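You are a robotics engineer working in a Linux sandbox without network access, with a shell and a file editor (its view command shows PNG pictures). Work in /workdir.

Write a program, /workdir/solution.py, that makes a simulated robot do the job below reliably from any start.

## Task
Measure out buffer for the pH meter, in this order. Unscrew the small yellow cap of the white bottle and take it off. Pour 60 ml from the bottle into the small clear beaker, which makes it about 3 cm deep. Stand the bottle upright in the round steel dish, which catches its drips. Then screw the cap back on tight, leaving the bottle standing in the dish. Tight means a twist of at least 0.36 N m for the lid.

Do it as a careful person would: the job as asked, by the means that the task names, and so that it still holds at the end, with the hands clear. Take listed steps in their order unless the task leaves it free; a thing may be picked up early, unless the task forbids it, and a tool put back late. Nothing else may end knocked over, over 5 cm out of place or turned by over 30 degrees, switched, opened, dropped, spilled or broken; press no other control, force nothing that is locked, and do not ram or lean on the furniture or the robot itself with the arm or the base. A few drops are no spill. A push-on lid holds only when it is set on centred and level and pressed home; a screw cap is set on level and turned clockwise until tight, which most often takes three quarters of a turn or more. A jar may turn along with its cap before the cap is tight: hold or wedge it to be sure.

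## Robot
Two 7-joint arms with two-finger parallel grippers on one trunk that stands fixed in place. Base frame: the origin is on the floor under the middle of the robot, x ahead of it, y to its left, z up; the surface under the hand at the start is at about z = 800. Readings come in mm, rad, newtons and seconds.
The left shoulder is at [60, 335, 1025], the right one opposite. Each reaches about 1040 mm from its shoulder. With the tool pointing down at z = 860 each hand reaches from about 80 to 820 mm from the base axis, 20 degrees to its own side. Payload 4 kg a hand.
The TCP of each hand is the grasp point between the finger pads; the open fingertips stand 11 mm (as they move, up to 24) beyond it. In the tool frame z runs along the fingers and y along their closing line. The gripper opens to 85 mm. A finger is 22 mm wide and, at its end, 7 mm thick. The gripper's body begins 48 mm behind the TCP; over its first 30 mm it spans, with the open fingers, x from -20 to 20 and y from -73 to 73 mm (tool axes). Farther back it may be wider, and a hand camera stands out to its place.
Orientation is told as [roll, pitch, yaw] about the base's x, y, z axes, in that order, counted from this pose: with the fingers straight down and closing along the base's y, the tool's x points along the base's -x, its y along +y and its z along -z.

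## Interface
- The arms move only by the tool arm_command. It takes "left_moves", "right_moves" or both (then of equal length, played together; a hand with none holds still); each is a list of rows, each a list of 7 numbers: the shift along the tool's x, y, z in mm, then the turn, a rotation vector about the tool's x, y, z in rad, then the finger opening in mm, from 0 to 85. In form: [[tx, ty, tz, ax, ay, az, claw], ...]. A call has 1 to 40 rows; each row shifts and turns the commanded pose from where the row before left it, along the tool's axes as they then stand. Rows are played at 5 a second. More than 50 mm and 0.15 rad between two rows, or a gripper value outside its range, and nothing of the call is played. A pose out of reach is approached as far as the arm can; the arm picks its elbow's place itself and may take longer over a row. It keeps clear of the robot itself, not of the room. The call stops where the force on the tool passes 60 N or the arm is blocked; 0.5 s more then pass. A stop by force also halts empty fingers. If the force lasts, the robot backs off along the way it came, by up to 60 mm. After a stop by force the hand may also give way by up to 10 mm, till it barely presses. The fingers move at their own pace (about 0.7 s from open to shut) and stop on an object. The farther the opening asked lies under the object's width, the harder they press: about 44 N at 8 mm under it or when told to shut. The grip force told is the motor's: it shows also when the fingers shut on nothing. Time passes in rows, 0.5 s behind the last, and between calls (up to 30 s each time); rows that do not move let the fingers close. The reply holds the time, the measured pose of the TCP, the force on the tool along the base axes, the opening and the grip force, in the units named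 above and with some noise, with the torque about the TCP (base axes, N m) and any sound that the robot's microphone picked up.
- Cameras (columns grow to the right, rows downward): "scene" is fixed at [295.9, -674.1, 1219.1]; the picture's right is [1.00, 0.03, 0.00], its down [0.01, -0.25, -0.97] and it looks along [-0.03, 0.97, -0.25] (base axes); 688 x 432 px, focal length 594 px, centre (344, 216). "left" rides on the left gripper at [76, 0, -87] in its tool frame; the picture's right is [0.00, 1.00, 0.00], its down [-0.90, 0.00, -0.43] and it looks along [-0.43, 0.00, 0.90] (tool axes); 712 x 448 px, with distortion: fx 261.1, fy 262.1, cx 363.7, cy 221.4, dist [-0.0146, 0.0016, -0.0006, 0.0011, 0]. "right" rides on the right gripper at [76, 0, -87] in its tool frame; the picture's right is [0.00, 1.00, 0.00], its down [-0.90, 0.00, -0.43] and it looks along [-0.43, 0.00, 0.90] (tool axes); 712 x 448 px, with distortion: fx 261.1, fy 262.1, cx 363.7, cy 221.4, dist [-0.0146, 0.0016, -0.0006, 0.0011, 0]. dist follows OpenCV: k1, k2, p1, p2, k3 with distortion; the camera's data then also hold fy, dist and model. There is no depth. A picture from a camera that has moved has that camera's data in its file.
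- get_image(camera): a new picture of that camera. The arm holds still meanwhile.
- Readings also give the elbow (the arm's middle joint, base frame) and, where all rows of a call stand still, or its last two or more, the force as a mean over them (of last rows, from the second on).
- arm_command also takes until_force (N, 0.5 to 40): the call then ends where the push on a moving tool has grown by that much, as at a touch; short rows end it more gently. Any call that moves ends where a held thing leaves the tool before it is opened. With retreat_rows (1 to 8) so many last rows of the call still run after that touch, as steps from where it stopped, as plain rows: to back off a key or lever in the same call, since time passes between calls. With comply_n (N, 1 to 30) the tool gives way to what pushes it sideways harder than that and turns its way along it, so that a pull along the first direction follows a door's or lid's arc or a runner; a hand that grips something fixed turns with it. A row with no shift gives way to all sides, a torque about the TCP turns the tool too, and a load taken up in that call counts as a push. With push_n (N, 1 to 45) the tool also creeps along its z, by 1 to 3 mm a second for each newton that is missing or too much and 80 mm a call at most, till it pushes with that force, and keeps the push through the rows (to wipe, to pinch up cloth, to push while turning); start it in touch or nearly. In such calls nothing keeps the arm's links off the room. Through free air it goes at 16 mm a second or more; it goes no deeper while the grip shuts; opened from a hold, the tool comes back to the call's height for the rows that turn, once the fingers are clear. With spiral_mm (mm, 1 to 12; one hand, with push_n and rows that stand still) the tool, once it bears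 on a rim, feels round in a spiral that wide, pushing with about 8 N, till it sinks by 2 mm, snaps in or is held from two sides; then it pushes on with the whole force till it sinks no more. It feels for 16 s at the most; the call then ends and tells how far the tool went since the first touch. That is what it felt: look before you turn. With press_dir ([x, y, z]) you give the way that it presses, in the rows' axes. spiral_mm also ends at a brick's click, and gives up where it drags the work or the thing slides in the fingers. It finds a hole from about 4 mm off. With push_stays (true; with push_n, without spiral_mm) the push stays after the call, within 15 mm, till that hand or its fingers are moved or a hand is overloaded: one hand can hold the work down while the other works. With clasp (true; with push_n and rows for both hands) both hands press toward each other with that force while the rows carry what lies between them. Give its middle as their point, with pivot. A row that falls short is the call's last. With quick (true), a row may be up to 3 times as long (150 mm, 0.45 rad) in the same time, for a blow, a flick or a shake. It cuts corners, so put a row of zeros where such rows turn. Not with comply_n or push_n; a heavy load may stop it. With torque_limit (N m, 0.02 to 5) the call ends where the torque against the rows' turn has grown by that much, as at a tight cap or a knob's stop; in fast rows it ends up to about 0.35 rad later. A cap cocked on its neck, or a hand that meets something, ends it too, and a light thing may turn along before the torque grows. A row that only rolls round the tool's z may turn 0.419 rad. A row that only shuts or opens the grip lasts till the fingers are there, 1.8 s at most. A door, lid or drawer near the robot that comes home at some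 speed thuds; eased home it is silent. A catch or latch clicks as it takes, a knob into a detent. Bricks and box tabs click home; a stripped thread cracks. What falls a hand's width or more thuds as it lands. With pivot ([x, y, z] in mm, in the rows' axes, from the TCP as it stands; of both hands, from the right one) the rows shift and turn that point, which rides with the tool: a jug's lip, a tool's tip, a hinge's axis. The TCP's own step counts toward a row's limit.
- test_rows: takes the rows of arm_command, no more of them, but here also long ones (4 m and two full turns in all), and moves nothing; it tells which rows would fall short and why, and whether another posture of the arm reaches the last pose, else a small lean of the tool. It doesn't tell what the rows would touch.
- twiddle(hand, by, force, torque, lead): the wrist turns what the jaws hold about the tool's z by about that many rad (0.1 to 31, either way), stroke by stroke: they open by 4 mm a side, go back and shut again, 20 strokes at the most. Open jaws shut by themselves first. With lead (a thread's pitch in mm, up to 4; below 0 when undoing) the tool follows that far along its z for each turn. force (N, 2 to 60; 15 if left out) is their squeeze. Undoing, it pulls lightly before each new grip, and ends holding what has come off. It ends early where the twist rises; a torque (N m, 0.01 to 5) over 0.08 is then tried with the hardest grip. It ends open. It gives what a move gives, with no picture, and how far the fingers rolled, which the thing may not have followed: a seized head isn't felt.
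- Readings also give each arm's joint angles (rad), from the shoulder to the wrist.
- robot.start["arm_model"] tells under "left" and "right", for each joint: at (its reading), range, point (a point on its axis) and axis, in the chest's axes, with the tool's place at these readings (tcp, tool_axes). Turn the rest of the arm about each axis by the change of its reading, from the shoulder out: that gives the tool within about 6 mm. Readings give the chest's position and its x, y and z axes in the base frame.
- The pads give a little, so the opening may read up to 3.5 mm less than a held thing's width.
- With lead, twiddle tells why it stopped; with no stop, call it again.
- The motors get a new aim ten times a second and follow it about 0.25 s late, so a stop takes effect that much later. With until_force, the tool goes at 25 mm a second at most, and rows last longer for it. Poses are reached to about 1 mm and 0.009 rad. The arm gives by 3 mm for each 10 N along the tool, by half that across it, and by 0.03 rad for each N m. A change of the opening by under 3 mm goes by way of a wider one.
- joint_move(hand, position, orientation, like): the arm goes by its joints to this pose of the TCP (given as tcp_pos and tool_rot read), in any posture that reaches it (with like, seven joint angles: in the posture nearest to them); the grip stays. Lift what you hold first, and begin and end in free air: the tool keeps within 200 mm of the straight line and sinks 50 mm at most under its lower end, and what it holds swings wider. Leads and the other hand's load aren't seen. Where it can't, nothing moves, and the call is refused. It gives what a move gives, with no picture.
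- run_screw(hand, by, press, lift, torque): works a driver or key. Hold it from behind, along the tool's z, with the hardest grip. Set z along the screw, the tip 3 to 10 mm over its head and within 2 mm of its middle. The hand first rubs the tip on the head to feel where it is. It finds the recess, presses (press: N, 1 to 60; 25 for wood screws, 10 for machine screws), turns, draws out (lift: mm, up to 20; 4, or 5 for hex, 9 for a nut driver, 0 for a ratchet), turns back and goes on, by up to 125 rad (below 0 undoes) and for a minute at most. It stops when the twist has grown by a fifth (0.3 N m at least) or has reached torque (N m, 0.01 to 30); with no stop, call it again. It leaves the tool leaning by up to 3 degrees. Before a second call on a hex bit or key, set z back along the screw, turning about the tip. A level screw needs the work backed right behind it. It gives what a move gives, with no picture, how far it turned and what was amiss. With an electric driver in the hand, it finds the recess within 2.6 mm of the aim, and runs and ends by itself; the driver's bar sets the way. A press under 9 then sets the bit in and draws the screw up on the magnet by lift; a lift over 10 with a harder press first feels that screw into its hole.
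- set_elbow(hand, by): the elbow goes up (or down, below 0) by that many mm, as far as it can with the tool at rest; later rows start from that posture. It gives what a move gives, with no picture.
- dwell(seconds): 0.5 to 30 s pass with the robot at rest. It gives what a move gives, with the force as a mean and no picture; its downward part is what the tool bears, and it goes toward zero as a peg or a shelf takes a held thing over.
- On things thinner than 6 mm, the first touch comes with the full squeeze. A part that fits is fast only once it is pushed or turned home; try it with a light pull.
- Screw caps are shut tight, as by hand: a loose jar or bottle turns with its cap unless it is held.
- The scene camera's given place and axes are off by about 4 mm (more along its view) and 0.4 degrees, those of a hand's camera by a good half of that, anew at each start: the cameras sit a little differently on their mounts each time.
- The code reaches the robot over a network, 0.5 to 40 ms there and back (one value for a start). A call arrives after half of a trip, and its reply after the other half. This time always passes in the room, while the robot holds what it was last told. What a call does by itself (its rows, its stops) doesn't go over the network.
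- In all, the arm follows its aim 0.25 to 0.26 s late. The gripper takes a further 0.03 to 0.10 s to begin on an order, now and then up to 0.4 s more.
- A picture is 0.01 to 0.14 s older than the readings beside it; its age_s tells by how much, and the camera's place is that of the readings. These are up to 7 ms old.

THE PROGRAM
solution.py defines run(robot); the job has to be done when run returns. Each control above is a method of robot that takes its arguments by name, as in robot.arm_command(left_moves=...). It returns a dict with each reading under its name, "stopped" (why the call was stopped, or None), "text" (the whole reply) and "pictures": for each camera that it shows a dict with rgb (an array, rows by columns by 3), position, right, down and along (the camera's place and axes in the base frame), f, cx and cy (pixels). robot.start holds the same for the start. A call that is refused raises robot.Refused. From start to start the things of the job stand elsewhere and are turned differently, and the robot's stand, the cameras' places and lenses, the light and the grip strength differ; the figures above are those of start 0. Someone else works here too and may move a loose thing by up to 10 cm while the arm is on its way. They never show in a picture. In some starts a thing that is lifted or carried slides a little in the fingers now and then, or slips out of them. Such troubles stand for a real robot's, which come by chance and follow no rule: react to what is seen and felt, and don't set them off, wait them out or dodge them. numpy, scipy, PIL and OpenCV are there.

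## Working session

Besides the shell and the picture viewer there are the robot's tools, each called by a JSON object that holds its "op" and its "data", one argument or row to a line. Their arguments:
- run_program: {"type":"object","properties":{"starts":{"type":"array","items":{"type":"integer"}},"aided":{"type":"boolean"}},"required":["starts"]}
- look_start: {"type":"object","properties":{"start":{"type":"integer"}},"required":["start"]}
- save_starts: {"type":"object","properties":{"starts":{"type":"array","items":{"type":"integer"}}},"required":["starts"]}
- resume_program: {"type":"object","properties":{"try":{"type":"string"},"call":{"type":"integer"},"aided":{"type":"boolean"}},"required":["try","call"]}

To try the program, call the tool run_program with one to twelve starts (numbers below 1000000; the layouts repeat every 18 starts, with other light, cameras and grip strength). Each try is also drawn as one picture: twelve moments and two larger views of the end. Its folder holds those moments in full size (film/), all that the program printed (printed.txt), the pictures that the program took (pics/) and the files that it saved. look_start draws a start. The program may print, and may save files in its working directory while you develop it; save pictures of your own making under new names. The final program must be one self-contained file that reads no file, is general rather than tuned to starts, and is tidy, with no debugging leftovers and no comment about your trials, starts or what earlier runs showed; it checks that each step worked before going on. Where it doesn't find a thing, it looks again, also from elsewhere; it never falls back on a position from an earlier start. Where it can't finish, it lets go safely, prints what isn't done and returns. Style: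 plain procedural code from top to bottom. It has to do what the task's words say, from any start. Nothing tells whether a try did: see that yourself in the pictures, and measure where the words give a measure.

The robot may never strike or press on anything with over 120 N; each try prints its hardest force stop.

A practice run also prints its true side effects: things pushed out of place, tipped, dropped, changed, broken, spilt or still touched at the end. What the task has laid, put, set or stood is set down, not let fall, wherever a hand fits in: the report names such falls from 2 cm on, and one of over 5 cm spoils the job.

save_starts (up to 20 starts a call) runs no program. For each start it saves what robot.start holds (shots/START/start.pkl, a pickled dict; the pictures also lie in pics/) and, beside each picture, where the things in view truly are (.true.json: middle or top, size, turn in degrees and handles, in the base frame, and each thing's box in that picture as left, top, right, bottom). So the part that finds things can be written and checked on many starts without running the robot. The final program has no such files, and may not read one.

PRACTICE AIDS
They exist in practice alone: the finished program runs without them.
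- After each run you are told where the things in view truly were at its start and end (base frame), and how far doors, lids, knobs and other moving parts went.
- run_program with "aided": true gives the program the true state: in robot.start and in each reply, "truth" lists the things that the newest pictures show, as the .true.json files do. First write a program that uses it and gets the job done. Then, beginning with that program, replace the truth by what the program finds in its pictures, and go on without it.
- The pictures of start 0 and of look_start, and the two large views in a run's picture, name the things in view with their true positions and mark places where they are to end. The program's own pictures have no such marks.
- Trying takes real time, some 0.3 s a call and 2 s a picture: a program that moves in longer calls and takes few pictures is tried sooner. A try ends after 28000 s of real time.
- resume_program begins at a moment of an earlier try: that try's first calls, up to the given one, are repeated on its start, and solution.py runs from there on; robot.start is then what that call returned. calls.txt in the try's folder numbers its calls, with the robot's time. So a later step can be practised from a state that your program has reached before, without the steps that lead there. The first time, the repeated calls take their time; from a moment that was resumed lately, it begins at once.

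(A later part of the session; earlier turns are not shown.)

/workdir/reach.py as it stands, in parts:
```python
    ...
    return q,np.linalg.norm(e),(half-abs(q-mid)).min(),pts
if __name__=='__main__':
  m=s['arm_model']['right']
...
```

```bash
cd /workdir; mkdir -p dev; cat > dev/lib.py <<'E'
import numpy as np, pickle, time
from scipy.spatial.transform import Rotation as Rot
np.set_printoptions(precision=3,suppress=True,linewidth=170)
R0=np.diag([-1.,1,-1])
S={}
def note(r):
    for k,v in r.items():
        if k not in('pictures',): S[k]=v
    return r
def pose(h):
    return np.array(S[h+'_tcp_pos'],float),Rot.from_euler('xyz',S[h+'_tool_rot']).as_matrix()@R0
def rpy(R):
    return [float(a) for a in Rot.from_matrix(R@R0.T).as_euler('xyz')]
def side(head,pitch,roll=0):
    h,p=np.radians(head),np.radians(pitch)
    z=np.array([np.cos(h)*np.cos(p),np.sin(h)*np.cos(p),-np.sin(p)])
    x=np.array([np.cos(h)*np.sin(p),np.sin(h)*np.sin(p),np.cos(p)])
    R=np.column_stack([x,np.cross(z,x),z])
    return R@Rot.from_rotvec([0,0,np.radians(roll)]).as_matrix()
G={'left':85,'right':85}
def rows_for(h,poses,step=40,turn=0.12):
    p,R=pose(h);rows=[]
    for p1,R1 in poses:
        w=Rot.from_matrix(R.T@R1).as_rotvec();d=np.array(p1)-p
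        n=max(1,int(np.ceil(max(np.linalg.norm(d)/step,np.linalg.norm(w)/turn))))
        for i in range(n):
            rows.append([*map(float,R.T@d/n),*map(float,w/n),G[h]])
            R=R@Rot.from_rotvec(w/n).as_matrix()
        p=np.array(p1,float)
    return rows
def play(robot,h,rows,**kw):
    for i in range(0,len(rows),40):
        t=time.time()
        r=note(robot.arm_command(**{h+'_moves':rows[i:i+40]},**kw))
        if r['stopped']: print('STOPPED',r['stopped']);break
    return r
def move(robot,h,p,R=None,step=40,turn=0.12,**kw):
    if R is None: R=pose(h)[1]
    r=play(robot,h,rows_for(h,[(p,R)],step,turn),**kw)
    p1,R1=pose(h)
    print(f'move {h} t={S["t"]} err',p1-p,Rot.from_matrix(R1@R.T).as_rotvec(),'q',S[h+'_joint angles'],'F',S[h+'_ft_force'],'open',S[h+'_opening'])
    return r
def grip(robot,h,o,n=2):
    G[h]=o
    r=play(robot,h,[[0,0,0,0,0,0,o]]*n)
    print('grip',h,S[h+'_opening'],S[h+'_grip_force'],S[h+'_ft_force'],S[h+'_moment'])
    return r
def truth(name):
    return TR[name]
TR={}
N=[0]
def snap(robot,cam,tag=''):
    r=note(robot.get_image(camera=cam))
    for t in r.get('truth') or []: TR[t['name']]=t
    pickle.dump(dict(pic=r['pictures'][cam],S=dict(S),cam=cam),open(f'snap{N[0]:02d}_{cam}_{tag}.pkl','wb'));N[0]+=1
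    return r['pictures'][cam]
def begin(robot):
    note(robot.start)
    for t in robot.start.get('truth') or []: TR[t['name']]=t
def weigh(robot,h,s):
    r=note(robot.dwell(seconds=s));print('dwell',s,S['t'],S[h+'_ft_force'],S[h+'_moment']);return r
E
cat > dev/e1.py <<'E'
def run(robot):
    begin(robot)
    print(robot.start.get('truth'))
    b=np.array(TR['lid']['centre'][:2])
    r=move(robot,'left',np.array([*b,1060.])+[0,120,60],R0)
    print(r['text'],r.keys(),r['pictures'].keys())
    R=side(105,15)
    p=np.array([*b,908.])
    try:
        r=note(robot.joint_move(hand='right',position=list(map(float,p-R[:,2]*130+[0,0,80])),orientation=rpy(R),like=[-0.5,1.3,-1.1,1.8,-0.2,0.7,1.9]))
        print(r['text'])
    except robot.Refused as e: print('REF',e);return
    snap(robot,'scene');snap(robot,'right')
    move(robot,'right',p-R[:,2]*90,R)
    snap(robot,'right')
    for s in (1,3,10,10,30): r=weigh(robot,'right',s)
    print(r['text'])
    move(robot,'right',p-R[:,2]*45,R,step=15)
    snap(robot,'right')
    move(robot,'right',p,R,step=10)
    snap(robot,'right')
    r=grip(robot,'right',0)
    print(r['text'])
    snap(robot,'right');snap(robot,'scene')
    move(robot,'left',np.array([*b,1060.]),R0)
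    snap(robot,'left')
    G['left']=56
    move(robot,'left',np.array([*b,991.]),R0,step=15)
    snap(robot,'left');snap(robot,'right');snap(robot,'scene')
    r=note(robot.twiddle(hand='left',by=-12,force=40,lead=-3))
    print(r['text'])
    snap(robot,'left');snap(robot,'right');snap(robot,'scene')
    print(TR)
E
cat dev/lib.py dev/e1.py > solution.py
```

```text
(no output)
```

{"op": "run_program", "data": {
  "starts": [5],
  "aided": true
}}

```text
start 5: the program ran to its end; ended at 93 s after 28 calls; force stops 0; side effects: buffer bottle is still touched; buffer bottle/cap is still touched; picture: runs/002_start5/film.png
truly, at the start (base frame, mm): buffer bottle middle [473.0, 28.0, 894.0], turned 172.0 degrees; beaker middle [497.0, -146.0, 835.0], turned 160.0 degrees; catch dish middle [330.0, 192.0, 823.0], turned -84.0 degrees; lid middle [473.0, 28.0, 983.0], turned 172.0 degrees; brass eyelet middle [600.0, 70.0, 802.0], turned 90.0 degrees; shoulder pad middle [640.0, 223.0, 806.0]; brass eyelet middle [630.0, 25.0, 802.0], turned 90.0 degrees; brass eyelet middle [600.0, -20.0, 802.0], turned 90.0 degrees; shoulder pad middle [640.0, 413.0, 806.0]; leather tab middle [590.0, -130.0, 802.0], turned -90.0 degrees
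truly, at the end (base frame, mm): buffer bottle middle [472.0, 28.0, 894.0], turned 173.0 degrees; beaker middle [497.0, -146.0, 835.0], turned 160.0 degrees; catch dish middle [330.0, 192.0, 823.0], turned -84.0 degrees; lid middle [472.0, 28.0, 992.0], turned 129.0 degrees; brass eyelet middle [600.0, 70.0, 802.0], turned 90.0 degrees; brass eyelet middle [600.0, -20.0, 802.0], turned 90.0 degrees; brass eyelet middle [630.0, 25.0, 802.0], turned 90.0 degrees; leather tab middle [660.0, -130.0, 802.0], turned -90.0 degrees; shoulder pad middle [640.0, 223.0, 806.0]; shoulder pad middle [640.0, 413.0, 806.0]
truly, parts that move: eyelet press ram slides from 0 (shut) to 42 (open) mm: -0 at the start, -0 to -0 on the way, -0 at the end; needle detector sense dial turns from 0 (shut) to 60 (open) degrees: 0 at the start, 0 to 0 on the way, 0 at the end; hardness tester head slides from 0 (shut) to 70 (open) mm: 68.9 at the start, 68.9 to 68.9 on the way, 68.9 at the end
orce: 55.3
left_joint angles: [1.07, 0.585, 0.766, 1.34, -0.396, 1.367, -2.66]
left_elbow: [180.6, 127.6, 1371.4]
right_tcp_pos: [472.6, 27.1, 907.8]
right_tool_rot: [-0.025, 1.306, -1.339]
right_ft_force: [-0.7, -0.4, 0.5]
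right_moment: [0.09, 0.06, -0.02]
right_opening: 78.1
right_grip_force: 54.7
right_joint angles: [-0.466, 1.379, -1.162, 1.663, -0.262, 0.681, 1.902]
right_elbow: [423.6, -521.2, 1112.4]
chest position: [0.1, 0.0, 1024.9]
chest axes: [[1.0, 0.0, 0.0], [0.0, 1.0, 0.0], [0.0, 0.0, 1.0]]
fingers rolled: -5.428
strokes: 3
stopped: it has come off its thread and is still held
{'buffer bottle': {'name': 'buffer bottle', 'centre': [472.0, 28.0, 894.0], 'size': [80.0, 80.0, 188.0], 'yaw': 173.0, 'tilt': 0, 'foot_top_z': [800.0, 988.0]}, 'beaker': {'name': 'beaker', 'centre': [497.0, -146.0, 835.0], 'size': [52.0, 52.0, 70.0], 'yaw': 160.0, 'tilt': 0, 'foot_top_z': [800.0, 870.0]}, 'catch dish': {'name': 'catch dish', 'centre': [330.0, 192.0, 823.0], 'size': [190.0, 190.0, 46.0], 'yaw': -84.0, 'tilt': 0, 'foot_top_z': [800.0, 846.0]}, 'lid': {'name': 'lid', 'centre': [472.0, 28.0, 992.0], 'size': [40.0, 40.0, 16.0], 'yaw': 129.0, 'tilt': 0, 'foot_top_z': [984.0, 1000.0]}, 'brass eyelet': {'name': 'brass eyelet', 'centre': [630.0, 25.0, 802.0], 'size': [22.0, 22.0, 4.0], 'yaw': 90.0, 'tilt': 0, 'foot_top_z': [800.0, 804.0]}, 'shoulder pad': {'name': 'shoulder pad', 'centre': [640.0, 413.0, 806.0], 'corners': [[615.0, 480.0, 804.0], [618.0, 343.0, 806.0], [662.0, 343.0, 806.0], [665.0, 480.0, 803.0]], 'top_z': 812.0}, 'leather tab': {'name': 'leather tab', 'centre': [660.0, -130.0, 802.0], 'size': [70.0, 45.0, 4.0], 'yaw': -90.0, 'tilt': 0, 'foot_top_z': [800.0, 804.0]}, 'tread block': {'name': 'tread block', 'centre': [630.0, -350.0, 806.0], 'size': [50.0, 50.0, 12.0], 'yaw': -95.0, 'tilt': 0, 'foot_top_z': [800.0, 812.0]}, 'eyelet press ram': {'name': 'eyelet press ram', 'centre': [820.0, -20.0, 937.0], 'moves': 'slides', 'axis': [0.0, 0.0, -1.0], 'now': -0.0, 'shut_open': [0.0,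 42.0]}, 'hardness tester head': {'name': 'hardness tester head', 'centre': [855.0, -300.0, 1042.0], 'handles': [[850.0, -300.0, 1137.0]], 'moves': 'slides', 'axis': [0.0, 0.0, 1.0], 'now': 68.9, 'shut_open': [0.0, 70.0]}, 'needle detector sense dial': {'name': 'needle detector sense dial', 'centre': [809.0, 288.0, 872.0], 'handles': [[809.0, 288.0, 878.0]], 'moves': 'turns', 'axis': [0.0, 0.0, -1.0], 'pivot': [809.0, 288.0, 861.0], 'now': 0.0, 'shut_open': [0.0, 60.0]}}
```

```bash
cd /workdir; ls runs/002_start5 runs/002_start5/pics runs/002_start5/film; cat runs/002_start5/calls.txt | cut -c1-200; tail -n +2 runs/002_start5/printed.txt | grep -v -E '^(chest|\{)' | cut -c1-260
```

```text
runs/002_start5:
calls.txt
film
film.png
pics
printed.txt
snap00_scene_.pkl
snap01_right_.pkl
snap02_right_.pkl
snap03_right_.pkl
snap04_right_.pkl
snap05_right_.pkl
snap06_scene_.pkl
snap07_left_.pkl
snap08_left_.pkl
snap09_right_.pkl
snap10_scene_.pkl
snap11_left_.pkl
snap12_right_.pkl
snap13_scene_.pkl
solution.py

runs/002_start5/film:
00_0s.png
01_5s.png
02_5s.png
03_11s.png
04_22s.png
05_32s.png
06_63s.png
07_67s.png
08_72s.png
09_93s.png
10_93s.png
11_93s.png

runs/002_start5/pics:
000_left.json
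000_left.png
000_right.json
000_right.png
000_scene.json
000_scene.png
004_scene.json
004_scene.png
005_right.json
005_right.png
007_right.json
007_right.png
018_right.json
018_right.png
020_right.json
020_right.png
022_right.json
022_right.png
023_scene.json
023_scene.png
025_left.json
025_left.png
027_left.json
027_left.png
028_right.json
028_right.png
029_scene.json
029_scene.png
032_left.json
032_left.png
033_right.json
033_right.png
034_scene.json
034_scene.png
1 1.0 s arm_command
2 5.0 s joint_move
3 5.1 s get_image
4 5.1 s get_image
5 6.3 s arm_command
6 6.3 s get_image
7 7.8 s dwell
8 11.3 s dwell
9 21.9 s dwell
10 32.4 s dwell
11 62.9 s dwell
12 64.2 s arm_command
13 64.2 s get_image
14 65.8 s arm_command
15 65.8 s get_image
16 67.1 s arm_command
17 67.1 s get_image
18 67.2 s get_image
19 69.3 s arm_command
20 69.3 s get_image
21 71.6 s arm_command
22 71.6 s get_image
23 71.7 s get_image
24 71.7 s get_image
25 92.5 s twiddle
26 92.6 s get_image
27 92.6 s get_image
28 92.6 s get_image
move left t=1.0 err [-0.4 -0.3  1.1] [0.    0.002 0.   ] q [0.136, 0.367, -0.44, 1.201, 0.154, 1.607, 2.597] F [0.4, -1.3, -0.3] open 85.3
t: 1.0
left_tcp_pos: [472.6, 147.7, 1121.1]
left_tool_rot: [0.0, 0.002, 0.0]
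left_ft_force: [0.4, -1.3, -0.3]
left_moment: [0.02, 0.0, 0.01]
left_opening: 85.3
left_grip_force: 0.0
left_joint angles: [0.136, 0.367, -0.44, 1.201, 0.154, 1.607, 2.597]
left_elbow: [208.2, 316.3, 1418.4]
right_tcp_pos: [348.0, -143.0, 1168.9]
right_tool_rot: [0.0, 0.0, 0.0]
right_ft_force: [0.6, -1.2, 0.0]
right_moment: [0.01, 0.01, 0.0]
right_opening: 85.2
right_grip_force: 0.1
right_joint angles: [0.541, 0.075, -0.037, 1.388, 0.003, 1.679, 2.566]
right_elbow: [87.1, -317.3, 1441.2]
left joints allow a turn about the tool's z of: [0.524, -6.283]
t: 5.0
left_tcp_pos: [472.6, 147.3, 1120.8]
left_tool_rot: [0.0, 0.0, 0.0]
left_ft_force: [0.8, -0.2, 0.5]
left_moment: [-0.02, 0.03, 0.01]
left_opening: 85.3
left_grip_force: 0.0
left_joint angles: [0.136, 0.367, -0.44, 1.203, 0.154, 1.604, 2.597]
left_elbow: [208.2, 316.3, 1418.4]
right_tcp_pos: [505.4, -93.3, 1022.0]
right_tool_rot: [-0.01, 1.311, -1.32]
right_ft_force: [1.0, -0.3, -0.4]
right_moment: [-0.02, 0.01, 0.05]
right_opening: 85.2
right_grip_force: 0.1
right_joint angles: [-0.677, 1.178, -1.215, 1.522, -0.293, 1.079, 1.782]
right_elbow: [354.1, -580.4, 1191.9]
move right t=6.3 err [ 0.9   -1.029 -1.794] [ 0.003 -0.004  0.004] q [-0.606, 1.333, -1.148, 1.587, -0.237, 0.913, 1.901] F [-0.3, 0.3, 0.4] open 85.2
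dwell 1 7.8 [0.4, -0.5, -0.8] [0.03, 0.01, 0.01]
dwell 3 11.3 [-0.6, -0.3, 0.6] [-0.01, -0.02, -0.03]
dwell 10 21.9 [-0.3, -0.2, 0.2] [-0.01, 0.03, 0.02]
dwell 10 32.4 [0.3, -0.1, -0.3] [0.03, 0.0, 0.01]
dwell 30 62.9 [0.4, 0.0, -0.4] [-0.01, 0.05, -0.01]
t: 62.9
left_tcp_pos: [472.6, 147.4, 1120.8]
left_tool_rot: [0.0, 0.0, 0.0]
left_ft_force: [0.1, 0.6, 0.1]
left_mean force: [-0.07, -0.02, -0.02]
left_moment: [-0.02, 0.03, 0.0]
left_opening: 85.3
left_grip_force: 0.1
left_joint angles: [0.136, 0.367, -0.44, 1.203, 0.154, 1.604, 2.597]
left_elbow: [208.2, 316.3, 1418.4]
right_tcp_pos: [496.5, -57.2, 929.9]
right_tool_rot: [0.018, 1.309, -1.29]
right_ft_force: [0.4, 0.0, -0.4]
right_mean force: [0.02, 0.03, -0.02]
right_moment: [-0.01, 0.05, -0.01]
right_opening: 85.2
right_grip_force: 0.2
right_joint angles: [-0.607, 1.33, -1.148, 1.587, -0.237, 0.913, 1.899]
right_elbow: [389.4, -568.6, 1131.9]
move right t=64.2 err [-0.15   0.886  0.653] [ 0.001 -0.003  0.004] q [-0.536, 1.353, -1.157, 1.63, -0.25, 0.796, 1.904] F [0.3, -0.4, 0.1] open 85.2
move right t=65.8 err [-0.6 -0.5 -0.4] [-0.006  0.005 -0.007] q [-0.464, 1.379, -1.161, 1.663, -0.262, 0.679, 1.902] F [-0.4, -0.1, -0.3] open 85.2
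grip right 78.1 55.4 [-0.1, -0.9, 0.4] [0.0, -0.04, 0.0]
t: 67.1
left_tcp_pos: [472.6, 147.4, 1120.8]
left_tool_rot: [0.0, 0.0, 0.0]
left_ft_force: [-0.4, 0.8, 0.4]
left_mean force: [0.29, -0.1, 0.14]
left_moment: [0.0, -0.01, -0.01]
left_opening: 85.3
left_grip_force: 0.1
left_joint angles: [0.136, 0.367, -0.44, 1.203, 0.154, 1.604, 2.597]
left_elbow: [208.2, 316.3, 1418.4]
right_tcp_pos: [472.7, 27.1, 907.8]
right_tool_rot: [-0.026, 1.304, -1.341]
right_ft_force: [-0.1, -0.9, 0.4]
right_mean force: [0.1, -0.11, -0.04]
right_moment: [0.0, -0.04, 0.0]
right_opening: 78.1
right_grip_force: 55.4
right_joint angles: [-0.466, 1.377, -1.162, 1.663, -0.262, 0.681, 1.902]
right_elbow: [423.6, -521.2, 1112.4]
right joints allow a turn about the tool's z of: [5.585, -2.269]
move left t=69.3 err [ 0.2  0.9 -1. ] [0. 0. 0.] q [0.38, 0.532, -0.454, 1.155, 0.225, 1.501, 2.347] F [-0.1, 0.0, 0.3] open 85.3
move left t=71.6 err [ 0.1 -0.7 -0.4] [0. 0. 0.] q [0.37, 0.569, -0.452, 1.321, 0.246, 1.306, 2.318] F [-0.5, 0.3, 0.6] open 56.3
t: 92.5
left_tcp_pos: [472.8, 27.3, 999.6]
left_tool_rot: [0.007, -0.003, -0.794]
left_ft_force: [-0.6, 0.2, 0.3]
left_moment: [0.02, 0.0, -0.03]
left_opening: 39.3
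left_grip_force: 55.3
left_joint angles: [1.07, 0.585, 0.766, 1.34, -0.396, 1.367, -2.66]
left_elbow: [180.6, 127.6, 1371.4]
right_tcp_pos: [472.6, 27.1, 907.8]
right_tool_rot: [-0.025, 1.306, -1.339]
right_ft_force: [-0.7, -0.4, 0.5]
right_moment: [0.09, 0.06, -0.02]
right_opening: 78.1
right_grip_force: 54.7
right_joint angles: [-0.466, 1.379, -1.162, 1.663, -0.262, 0.681, 1.902]
right_elbow: [423.6, -521.2, 1112.4]
fingers rolled: -5.428
strokes: 3
stopped: it has come off its thread and is still held
```

View /workdir/runs/002_start5/film.png

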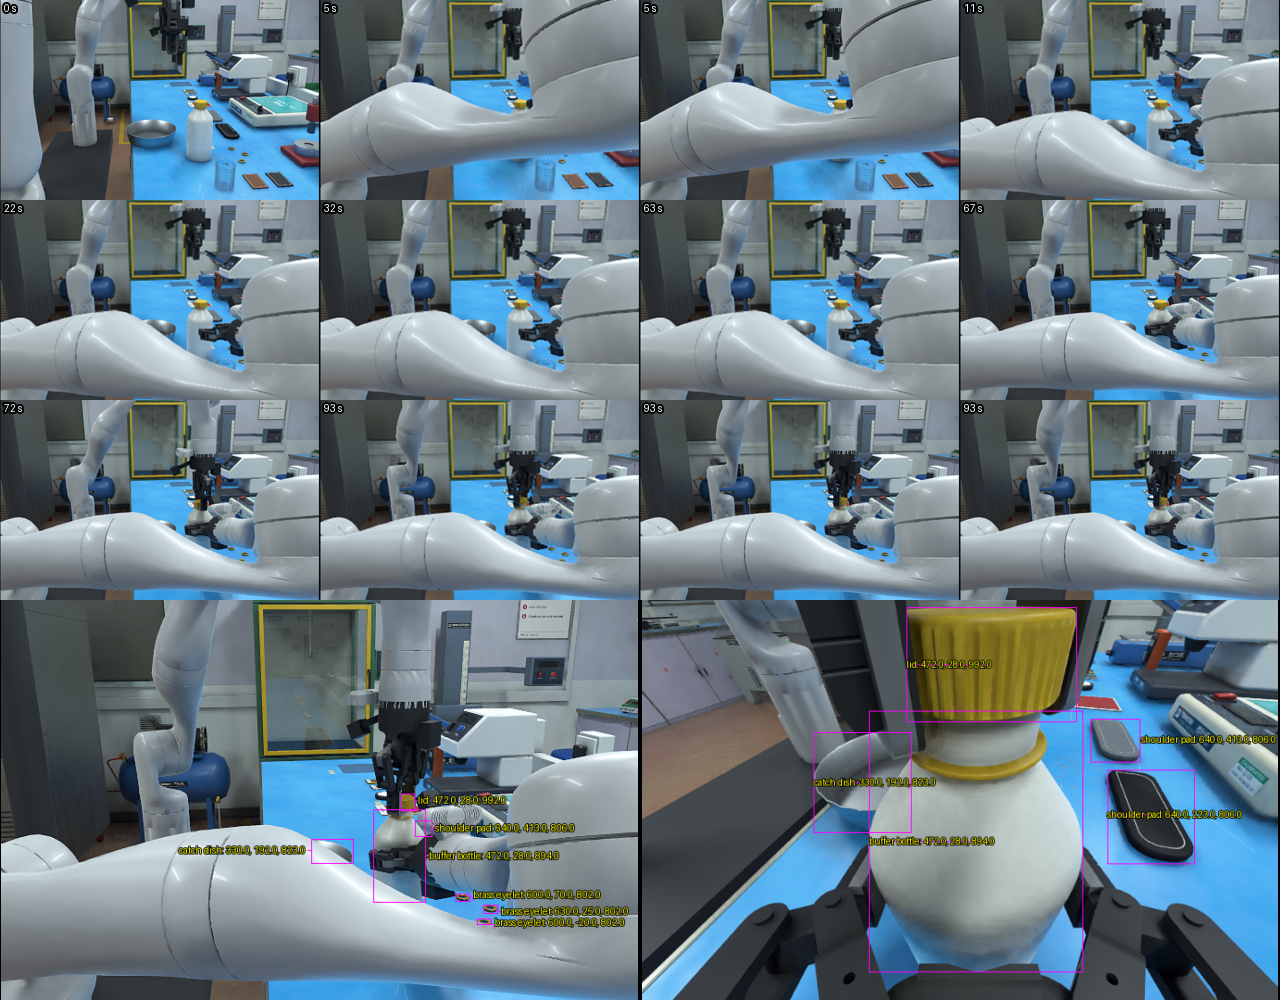

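```bash
cd /workdir; cat > mont.py <<'E'
import sys,pickle,numpy as np,cv2
from PIL import Image
def load(f):
    if f.endswith('.pkl'): return pickle.load(open(f,'rb'))['pic']['rgb']
    return np.array(Image.open(f).convert('RGB'))
def mont(ims,out,cols=3,scale=1.0,labels=None):
    h=max(i.shape[0] for i in ims);w=max(i.shape[1] for i in ims)
    rows=(len(ims)+cols-1)//cols
    W=np.zeros((rows*h,cols*w,3),np.uint8)
    for k,i in enumerate(ims):
        i=np.ascontiguousarray(i).copy()
        if labels: cv2.putText(i,labels[k],(4,16),0,0.55,(255,0,0),2)
        W[k//cols*h:k//cols*h+i.shape[0],k%cols*w:k%cols*w+i.shape[1]]=i
    if scale!=1: W=cv2.resize(W,None,fx=scale,fy=scale,interpolation=cv2.INTER_AREA if scale<1 else cv2.INTER_CUBIC)
    Image.fromarray(W).save(out)
if __name__=='__main__':
    fs=sys.argv[3:]
    mont([load(f) for f in fs],'pics/m.png',int(sys.argv[1]),float(sys.argv[2]),[f.split('/')[-1][:-4] for f in fs])
E
cd runs/002_start5; cd ../..; d=runs/002_start5; python3 mont.py 3 0.75 $d/snap0[1-5]* $d/snap0[78]* $d/snap09* $d/snap11*
```

```text
(no output)
```

View /workdir/pics/m.png

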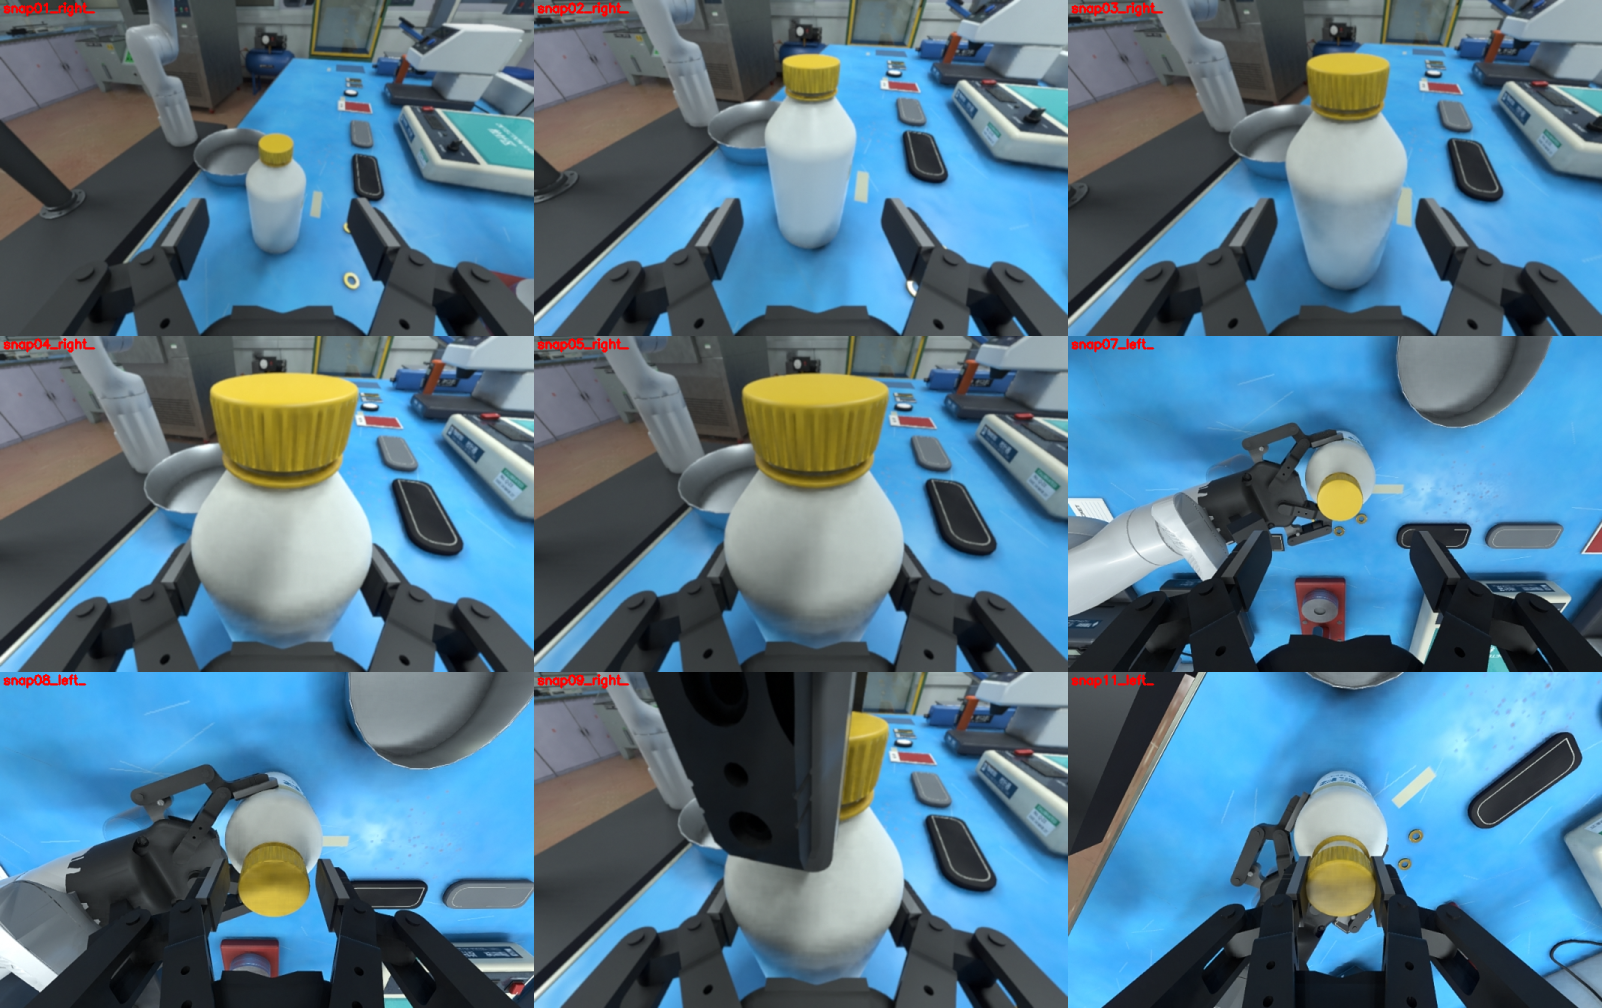

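```bash
cd /workdir; cat >> dev/lib.py <<'E'
def weigh(robot,h,s):
    r=note(robot.dwell(seconds=s));print('dwell',s,S['t'],S[h+'_mean force'],S[h+'_moment']);return np.array(S[h+'_mean force'])
def pourpose(lip,head,pitch,th,above=80,r=17):
    h=np.radians(head);d=np.array([np.cos(h),np.sin(h),0]);u=np.array([d[1],-d[0],0])
    B=Rot.from_rotvec(d*np.radians(th)).as_matrix()
    return np.array(lip)-B@(r*u+[0,0,above]),B@side(head,pitch)
E
cat > dev/e2.py <<'E'
def run(robot):
    begin(robot)
    G['left']=0;G['right']=0
    k=np.array([497.,-146])
    p,R=pose('left')
    move(robot,'left',p+[0,0,20],R,step=10)
    snap(robot,'right');snap(robot,'left')
    move(robot,'left',p+[0,0,60],R)
    snap(robot,'right');snap(robot,'left')
    move(robot,'left',p+[0,150,100],R)
    p,R=pose('right')
    move(robot,'right',p+[0,0,60],R,step=15)
    weigh(robot,'right',30);weigh(robot,'right',30)
    def lipz(th):
        t=np.radians(th)
        return max(890,815+23*np.sin(t)+188*np.cos(t),815+56*np.sin(t)+88*np.cos(t))
    move(robot,'right',*pourpose([*k,1048],105,15,0),step=25)
    play(robot,'right',rows_for('right',[pourpose([*k,lipz(th)+(50-th)*0.6],105,15,th) for th in range(5,51,5)],step=20,turn=0.06))
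    print(S['text'])
    Rl=side(-75,15)
    pl=np.array([*k,890])-side(-75,0)[:,2]*130
    try:
        r=note(robot.joint_move(hand='left',position=list(map(float,pl+[0,0,120])),orientation=rpy(Rl)))
        print(r['text'])
    except robot.Refused as e: print('REF',e);return
    move(robot,'left',pl,Rl)
    snap(robot,'left');snap(robot,'right');snap(robot,'scene')
    w0=weigh(robot,'right',30)
    for th in range(53,100,3):
        move(robot,'right',*pourpose([*k,lipz(th)],105,15,th),step=5,turn=0.02)
        print('TH',th)
        snap(robot,'left',f'{th}');
        w=weigh(robot,'right',15)
        snap(robot,'left',f'{th}b');snap(robot,'right',f'{th}b')
        print(TR['beaker'],TR['buffer bottle'])
        if w[2]-w0[2]>0.5: break
E
cat dev/lib.py dev/e2.py > solution.py
```

```text
(no output)
```

{"op": "resume_program", "data": {
  "try": "runs/002_start5",
  "call": 28,
  "aided": true
}}

```text
start 5: the program ran to its end; ended at 225 s after 23 calls; force stops 0; side effects: buffer bottle tipped; buffer beaker was pushed out of place; buffer bottle is still touched; buffer bottle/cap is still touched; buffer beaker is still touched; picture: runs/003_start5/film.png
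truly, at the start (base frame, mm): buffer bottle middle [473.0, 28.0, 894.0], turned 172.0 degrees; beaker middle [497.0, -146.0, 835.0], turned 160.0 degrees; catch dish middle [330.0, 192.0, 823.0], turned -84.0 degrees; lid middle [473.0, 28.0, 983.0], turned 172.0 degrees; brass eyelet middle [600.0, 70.0, 802.0], turned 90.0 degrees; shoulder pad middle [640.0, 223.0, 806.0]; brass eyelet middle [630.0, 25.0, 802.0], turned 90.0 degrees; brass eyelet middle [600.0, -20.0, 802.0], turned 90.0 degrees; shoulder pad middle [640.0, 413.0, 806.0]; leather tab middle [590.0, -130.0, 802.0], turned -90.0 degrees
truly, at the end (base frame, mm): buffer bottle middle [412.0, -165.0, 910.0], turned 160.0 degrees; beaker middle [510.0, -212.0, 842.0], turned 179.0 degrees; catch dish middle [330.0, 192.0, 823.0], turned -84.0 degrees; lid middle [461.0, -19.0, 889.0], turned -80.0 degrees; brass eyelet middle [600.0, -20.0, 802.0], turned 90.0 degrees; leather tab middle [590.0, -130.0, 802.0], turned -90.0 degrees; brass eyelet middle [630.0, 25.0, 802.0], turned 90.0 degrees; leather tab middle [660.0, -130.0, 802.0], turned -90.0 degrees; tread block middle [630.0, -260.0, 806.0], turned -87.0 degrees; tread block middle [630.0, -350.0, 806.0], turned -95.0 degrees; lot card middle [620.0, -480.0, 801.0], turned -180.0 degrees; hardness tester power switch middle [825.0, -300.0, 1007.0], turned to -7.0 degrees (shut -7.0, open 7.0)
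truly, parts that move: eyelet press ram slides from 0 (shut) to 42 (open) mm: -0 at the start, -0 to -0 on the way, -0 at the end; needle detector sense dial turns from 0 (shut) to 60 (open) degrees: 0 at the start, 0 to 0 on the way, 0 at the end; hardness tester head slides from 0 (shut) to 70 (open) mm: 68.9 at the start, 68.9 to 68.9 on the way, 68.9 at the end; hardness tester power switch turns from -7 (shut) to 7 (open) degrees: -7 at the start, -7 to -7 on the way, -7 at the end
719, 1.82] F [-0.6, 0.2, -4.3] open 78.4
dwell 30 126.6 [0.01, 0.04, -4.64] [-0.05, -0.02, -0.02]
dwell 30 157.1 [0.06, 0.02, -4.67] [-0.01, -0.01, 0.0]
move right t=159.2 err [-0.779 -1.5    0.5  ] [ 0.003 -0.003 -0.   ] q [-0.813, 1.267, -1.192, 1.606, -0.202, 1.098, 1.866] F [-0.1, -0.5, -3.7] open 78.4
t: 163.8
left_tcp_pos: [472.8, 176.1, 1099.6]
left_tool_rot: [0.007, -0.002, -0.784]
left_ft_force: [-0.5, 0.2, -0.2]
left_moment: [-0.02, -0.01, -0.02]
left_opening: 38.9
left_grip_force: 53.8
left_joint angles: [0.908, 0.36, 0.829, 1.344, -0.258, 1.546, -2.464]
left_elbow: [159.6, 214.0, 1418.8]
right_tcp_pos: [428.1, -160.2, 921.3]
right_tool_rot: [-1.327, 0.687, -2.517]
right_ft_force: [-0.6, 2.4, 12.6]
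right_moment: [-0.39, -1.05, 0.11]
right_opening: 78.4
right_grip_force: 54.6
right_joint angles: [-0.691, 1.258, -0.906, 1.58, -0.339, 1.311, 1.309]
right_elbow: [362.8, -587.9, 1157.7]
right joints allow a turn about the tool's z of: [5.061, -2.967]
chest position: [-0.1, 0.1, 1024.9]
chest axes: [[1.0, 0.0, 0.0002], [0.0, 1.0, -0.0001], [-0.0002, 0.0001, 1.0]]
t: 175.9
left_tcp_pos: [463.7, -20.2, 1010.5]
left_tool_rot: [0.009, 1.307, 1.838]
left_ft_force: [0.0, -0.2, 0.6]
left_moment: [-0.01, -0.02, -0.01]
left_opening: 38.9
left_grip_force: 53.0
left_joint angles: [2.456, -1.162, 1.724, 2.251, 0.281, -0.195, 0.993]
left_elbow: [364.7, 560.7, 1198.0]
right_tcp_pos: [428.3, -160.7, 921.1]
right_tool_rot: [-1.323, 0.686, -2.517]
right_ft_force: [0.1, 0.7, 11.5]
right_moment: [-0.42, -1.07, 0.03]
right_opening: 78.4
right_grip_force: 54.5
right_joint angles: [-0.693, 1.255, -0.906, 1.581, -0.339, 1.311, 1.309]
right_elbow: [362.4, -591.6, 1160.4]
chest position: [-0.1, 0.1, 1024.9]
chest axes: [[1.0, 0.0, 0.0002], [0.0, 1.0, -0.0001], [-0.0002, 0.0001, 1.0]]
move left t=177.2 err [-1.054 -1.17  -1.5  ] [-0.004 -0.     0.004] q [2.52, -1.468, 1.965, 2.265, 0.435, -0.353, 1.204] F [0.5, -1.1, 0.4] open 38.9
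dwell 30 207.9 [-0.62, 0.55, 11.86] [-0.48, -1.1, 0.0]
move right t=209.4 err [-2.804  4.584 10.159] [-0.007 -0.031  0.01 ] q [-0.688, 1.255, -0.892, 1.585, -0.349, 1.325, 1.278] F [-5.0, 4.0, 32.9] open 78.4
TH 53
dwell 15 225.0 [-7.38, 2.5, 29.71] [-1.57, -1.63, -0.41]
{'name': 'beaker', 'centre': [510.0, -212.0, 842.0], 'size': [52.0, 52.0, 70.0], 'yaw': 179.0, 'tilt': 23, 'foot_top_z': [799.0, 885.0]} {'name': 'buffer bottle', 'centre': [412.0, -165.0, 910.0], 'size': [80.0, 80.0, 188.0], 'yaw': 160.0, 'tilt': 52, 'foot_top_z': [811.0, 1009.0]}
```

```bash
cd /workdir; d=runs/003_start5; python3 mont.py 3 0.75 $d/snap0[0-6]* $d/snap08*; head -12 $d/printed.txt
```

```text
move left t=92.2 err [-0.1  0.2 -0.2] [0.001 0.001 0.002] q [1.068, 0.572, 0.775, 1.295, -0.387, 1.422, -2.681] F [-0.3, -0.1, 0.2] open 39.1
move left t=93.2 err [0.9 0.5 0.5] [0.001 0.001 0.002] q [1.052, 0.553, 0.78, 1.187, -0.374, 1.538, -2.7] F [-0.3, 0.3, -0.9] open 39.1
move left t=94.8 err [ 0.1 -1.1  1. ] [ 0.001  0.001 -0.   ] q [0.908, 0.358, 0.829, 1.344, -0.257, 1.546, -2.464] F [0.1, 0.5, 0.2] open 38.9
move right t=96.1 err [-1.  -0.5 -0.5] [ 0.001  0.    -0.002] q [-0.48, 1.269, -1.216, 1.667, -0.298, 0.719, 1.82] F [-0.6, 0.2, -4.3] open 78.4
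dwell 30 126.6 [0.01, 0.04, -4.64] [-0.05, -0.02, -0.02]
dwell 30 157.1 [0.06, 0.02, -4.67] [-0.01, -0.01, 0.0]
move right t=159.2 err [-0.779 -1.5    0.5  ] [ 0.003 -0.003 -0.   ] q [-0.813, 1.267, -1.192, 1.606, -0.202, 1.098, 1.866] F [-0.1, -0.5, -3.7] open 78.4
t: 163.8
left_tcp_pos: [472.8, 176.1, 1099.6]
left_tool_rot: [0.007, -0.002, -0.784]
left_ft_force: [-0.5, 0.2, -0.2]
left_moment: [-0.02, -0.01, -0.02]
```

View /workdir/pics/m.png

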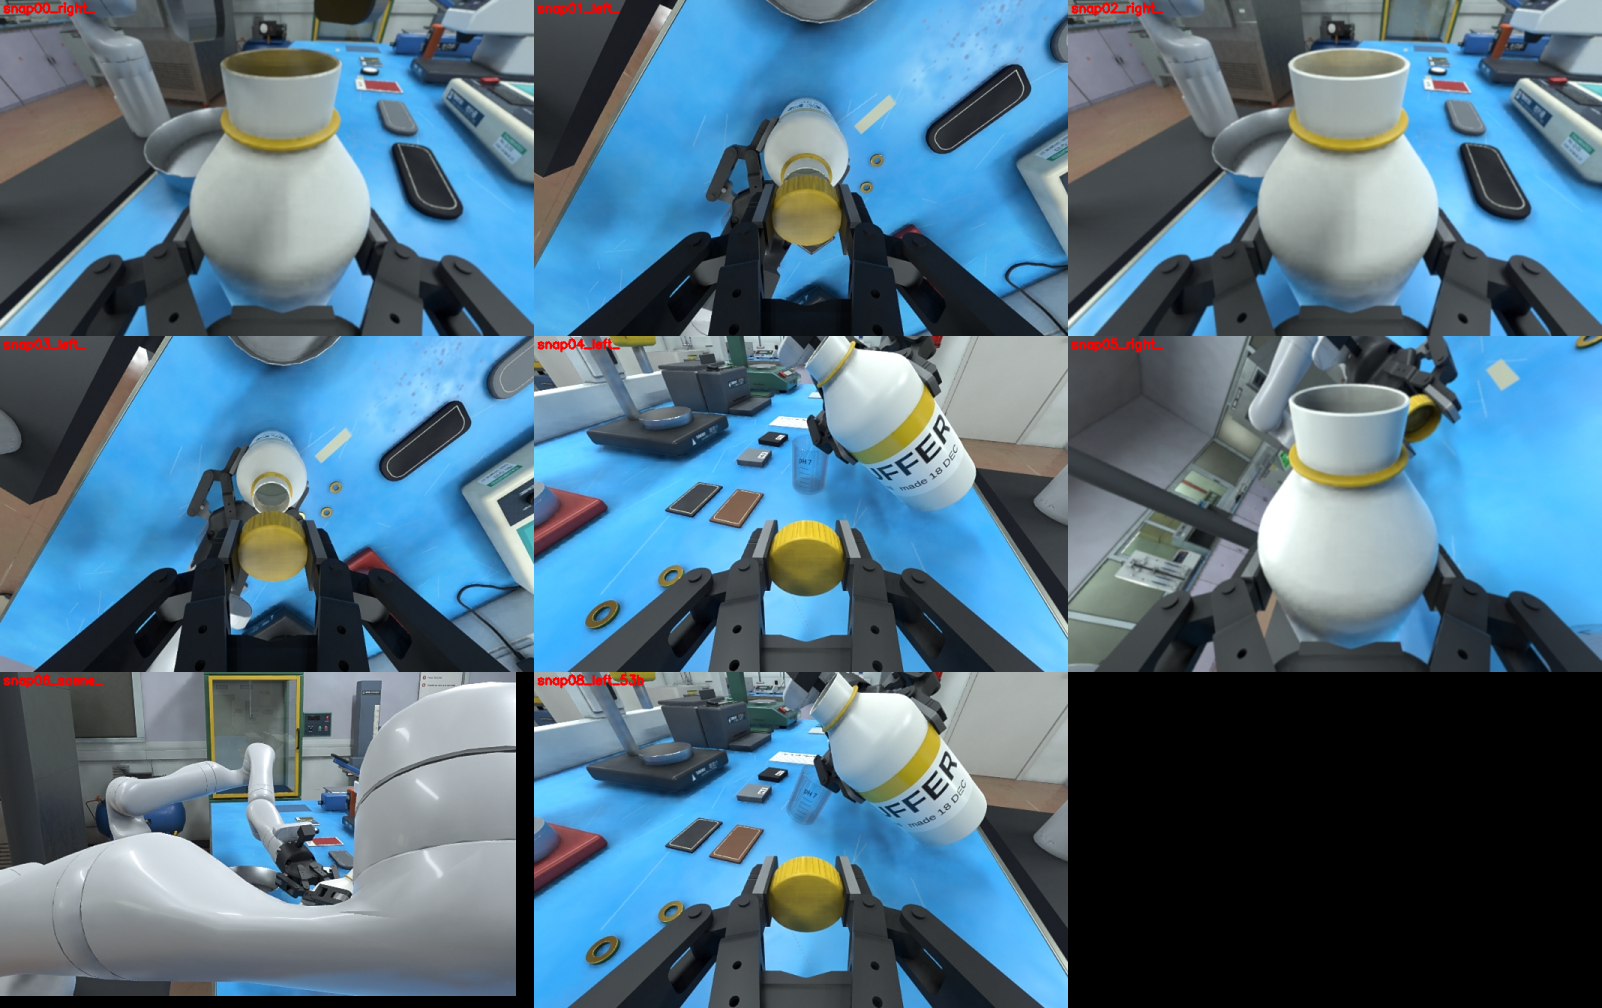

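```bash
cd /workdir; d=runs/003_start5; ls $d/film; python3 mont.py 3 0.75 $d/film/0[0-8]*
```

```text
00_0s.png
01_5s.png
02_22s.png
03_32s.png
04_63s.png
05_91s.png
06_91s.png
07_157s.png
08_176s.png
09_177s.png
10_225s.png
11_225s.png
```

View /workdir/pics/m.png

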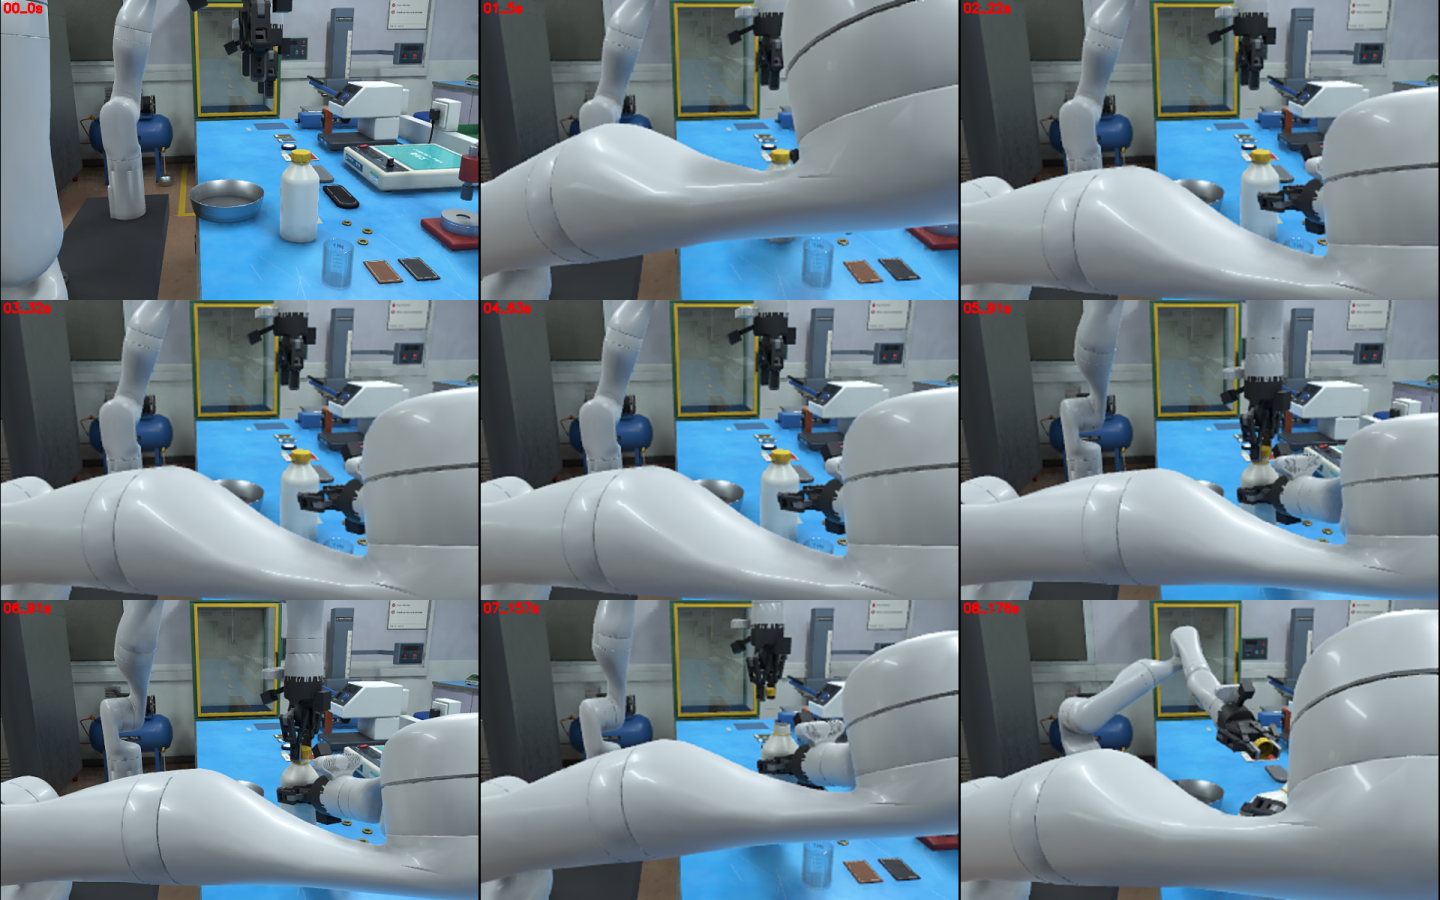

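```bash
cd /workdir; sed -i "s/p+\[0,0,60\],R,step=15)/p+[0,0,100],R,step=15)/; s/pourpose(\[\*k,1048\]/pourpose([*k,1088]/; s/lipz(th)+(50-th)\*0.6/lipz(th)+(50-th)*1.7/" dev/e2.py; grep -n "100\]\|1088\|1.7" dev/e2.py; cat dev/lib.py dev/e2.py > solution.py
```

```text
10:    move(robot,'left',p+[0,150,100],R)
12:    move(robot,'right',p+[0,0,100],R,step=15)
17:    move(robot,'right',*pourpose([*k,1088],105,15,0),step=25)
18:    play(robot,'right',rows_for('right',[pourpose([*k,lipz(th)+(50-th)*1.7],105,15,th) for th in range(5,51,5)],step=20,turn=0.06))
```

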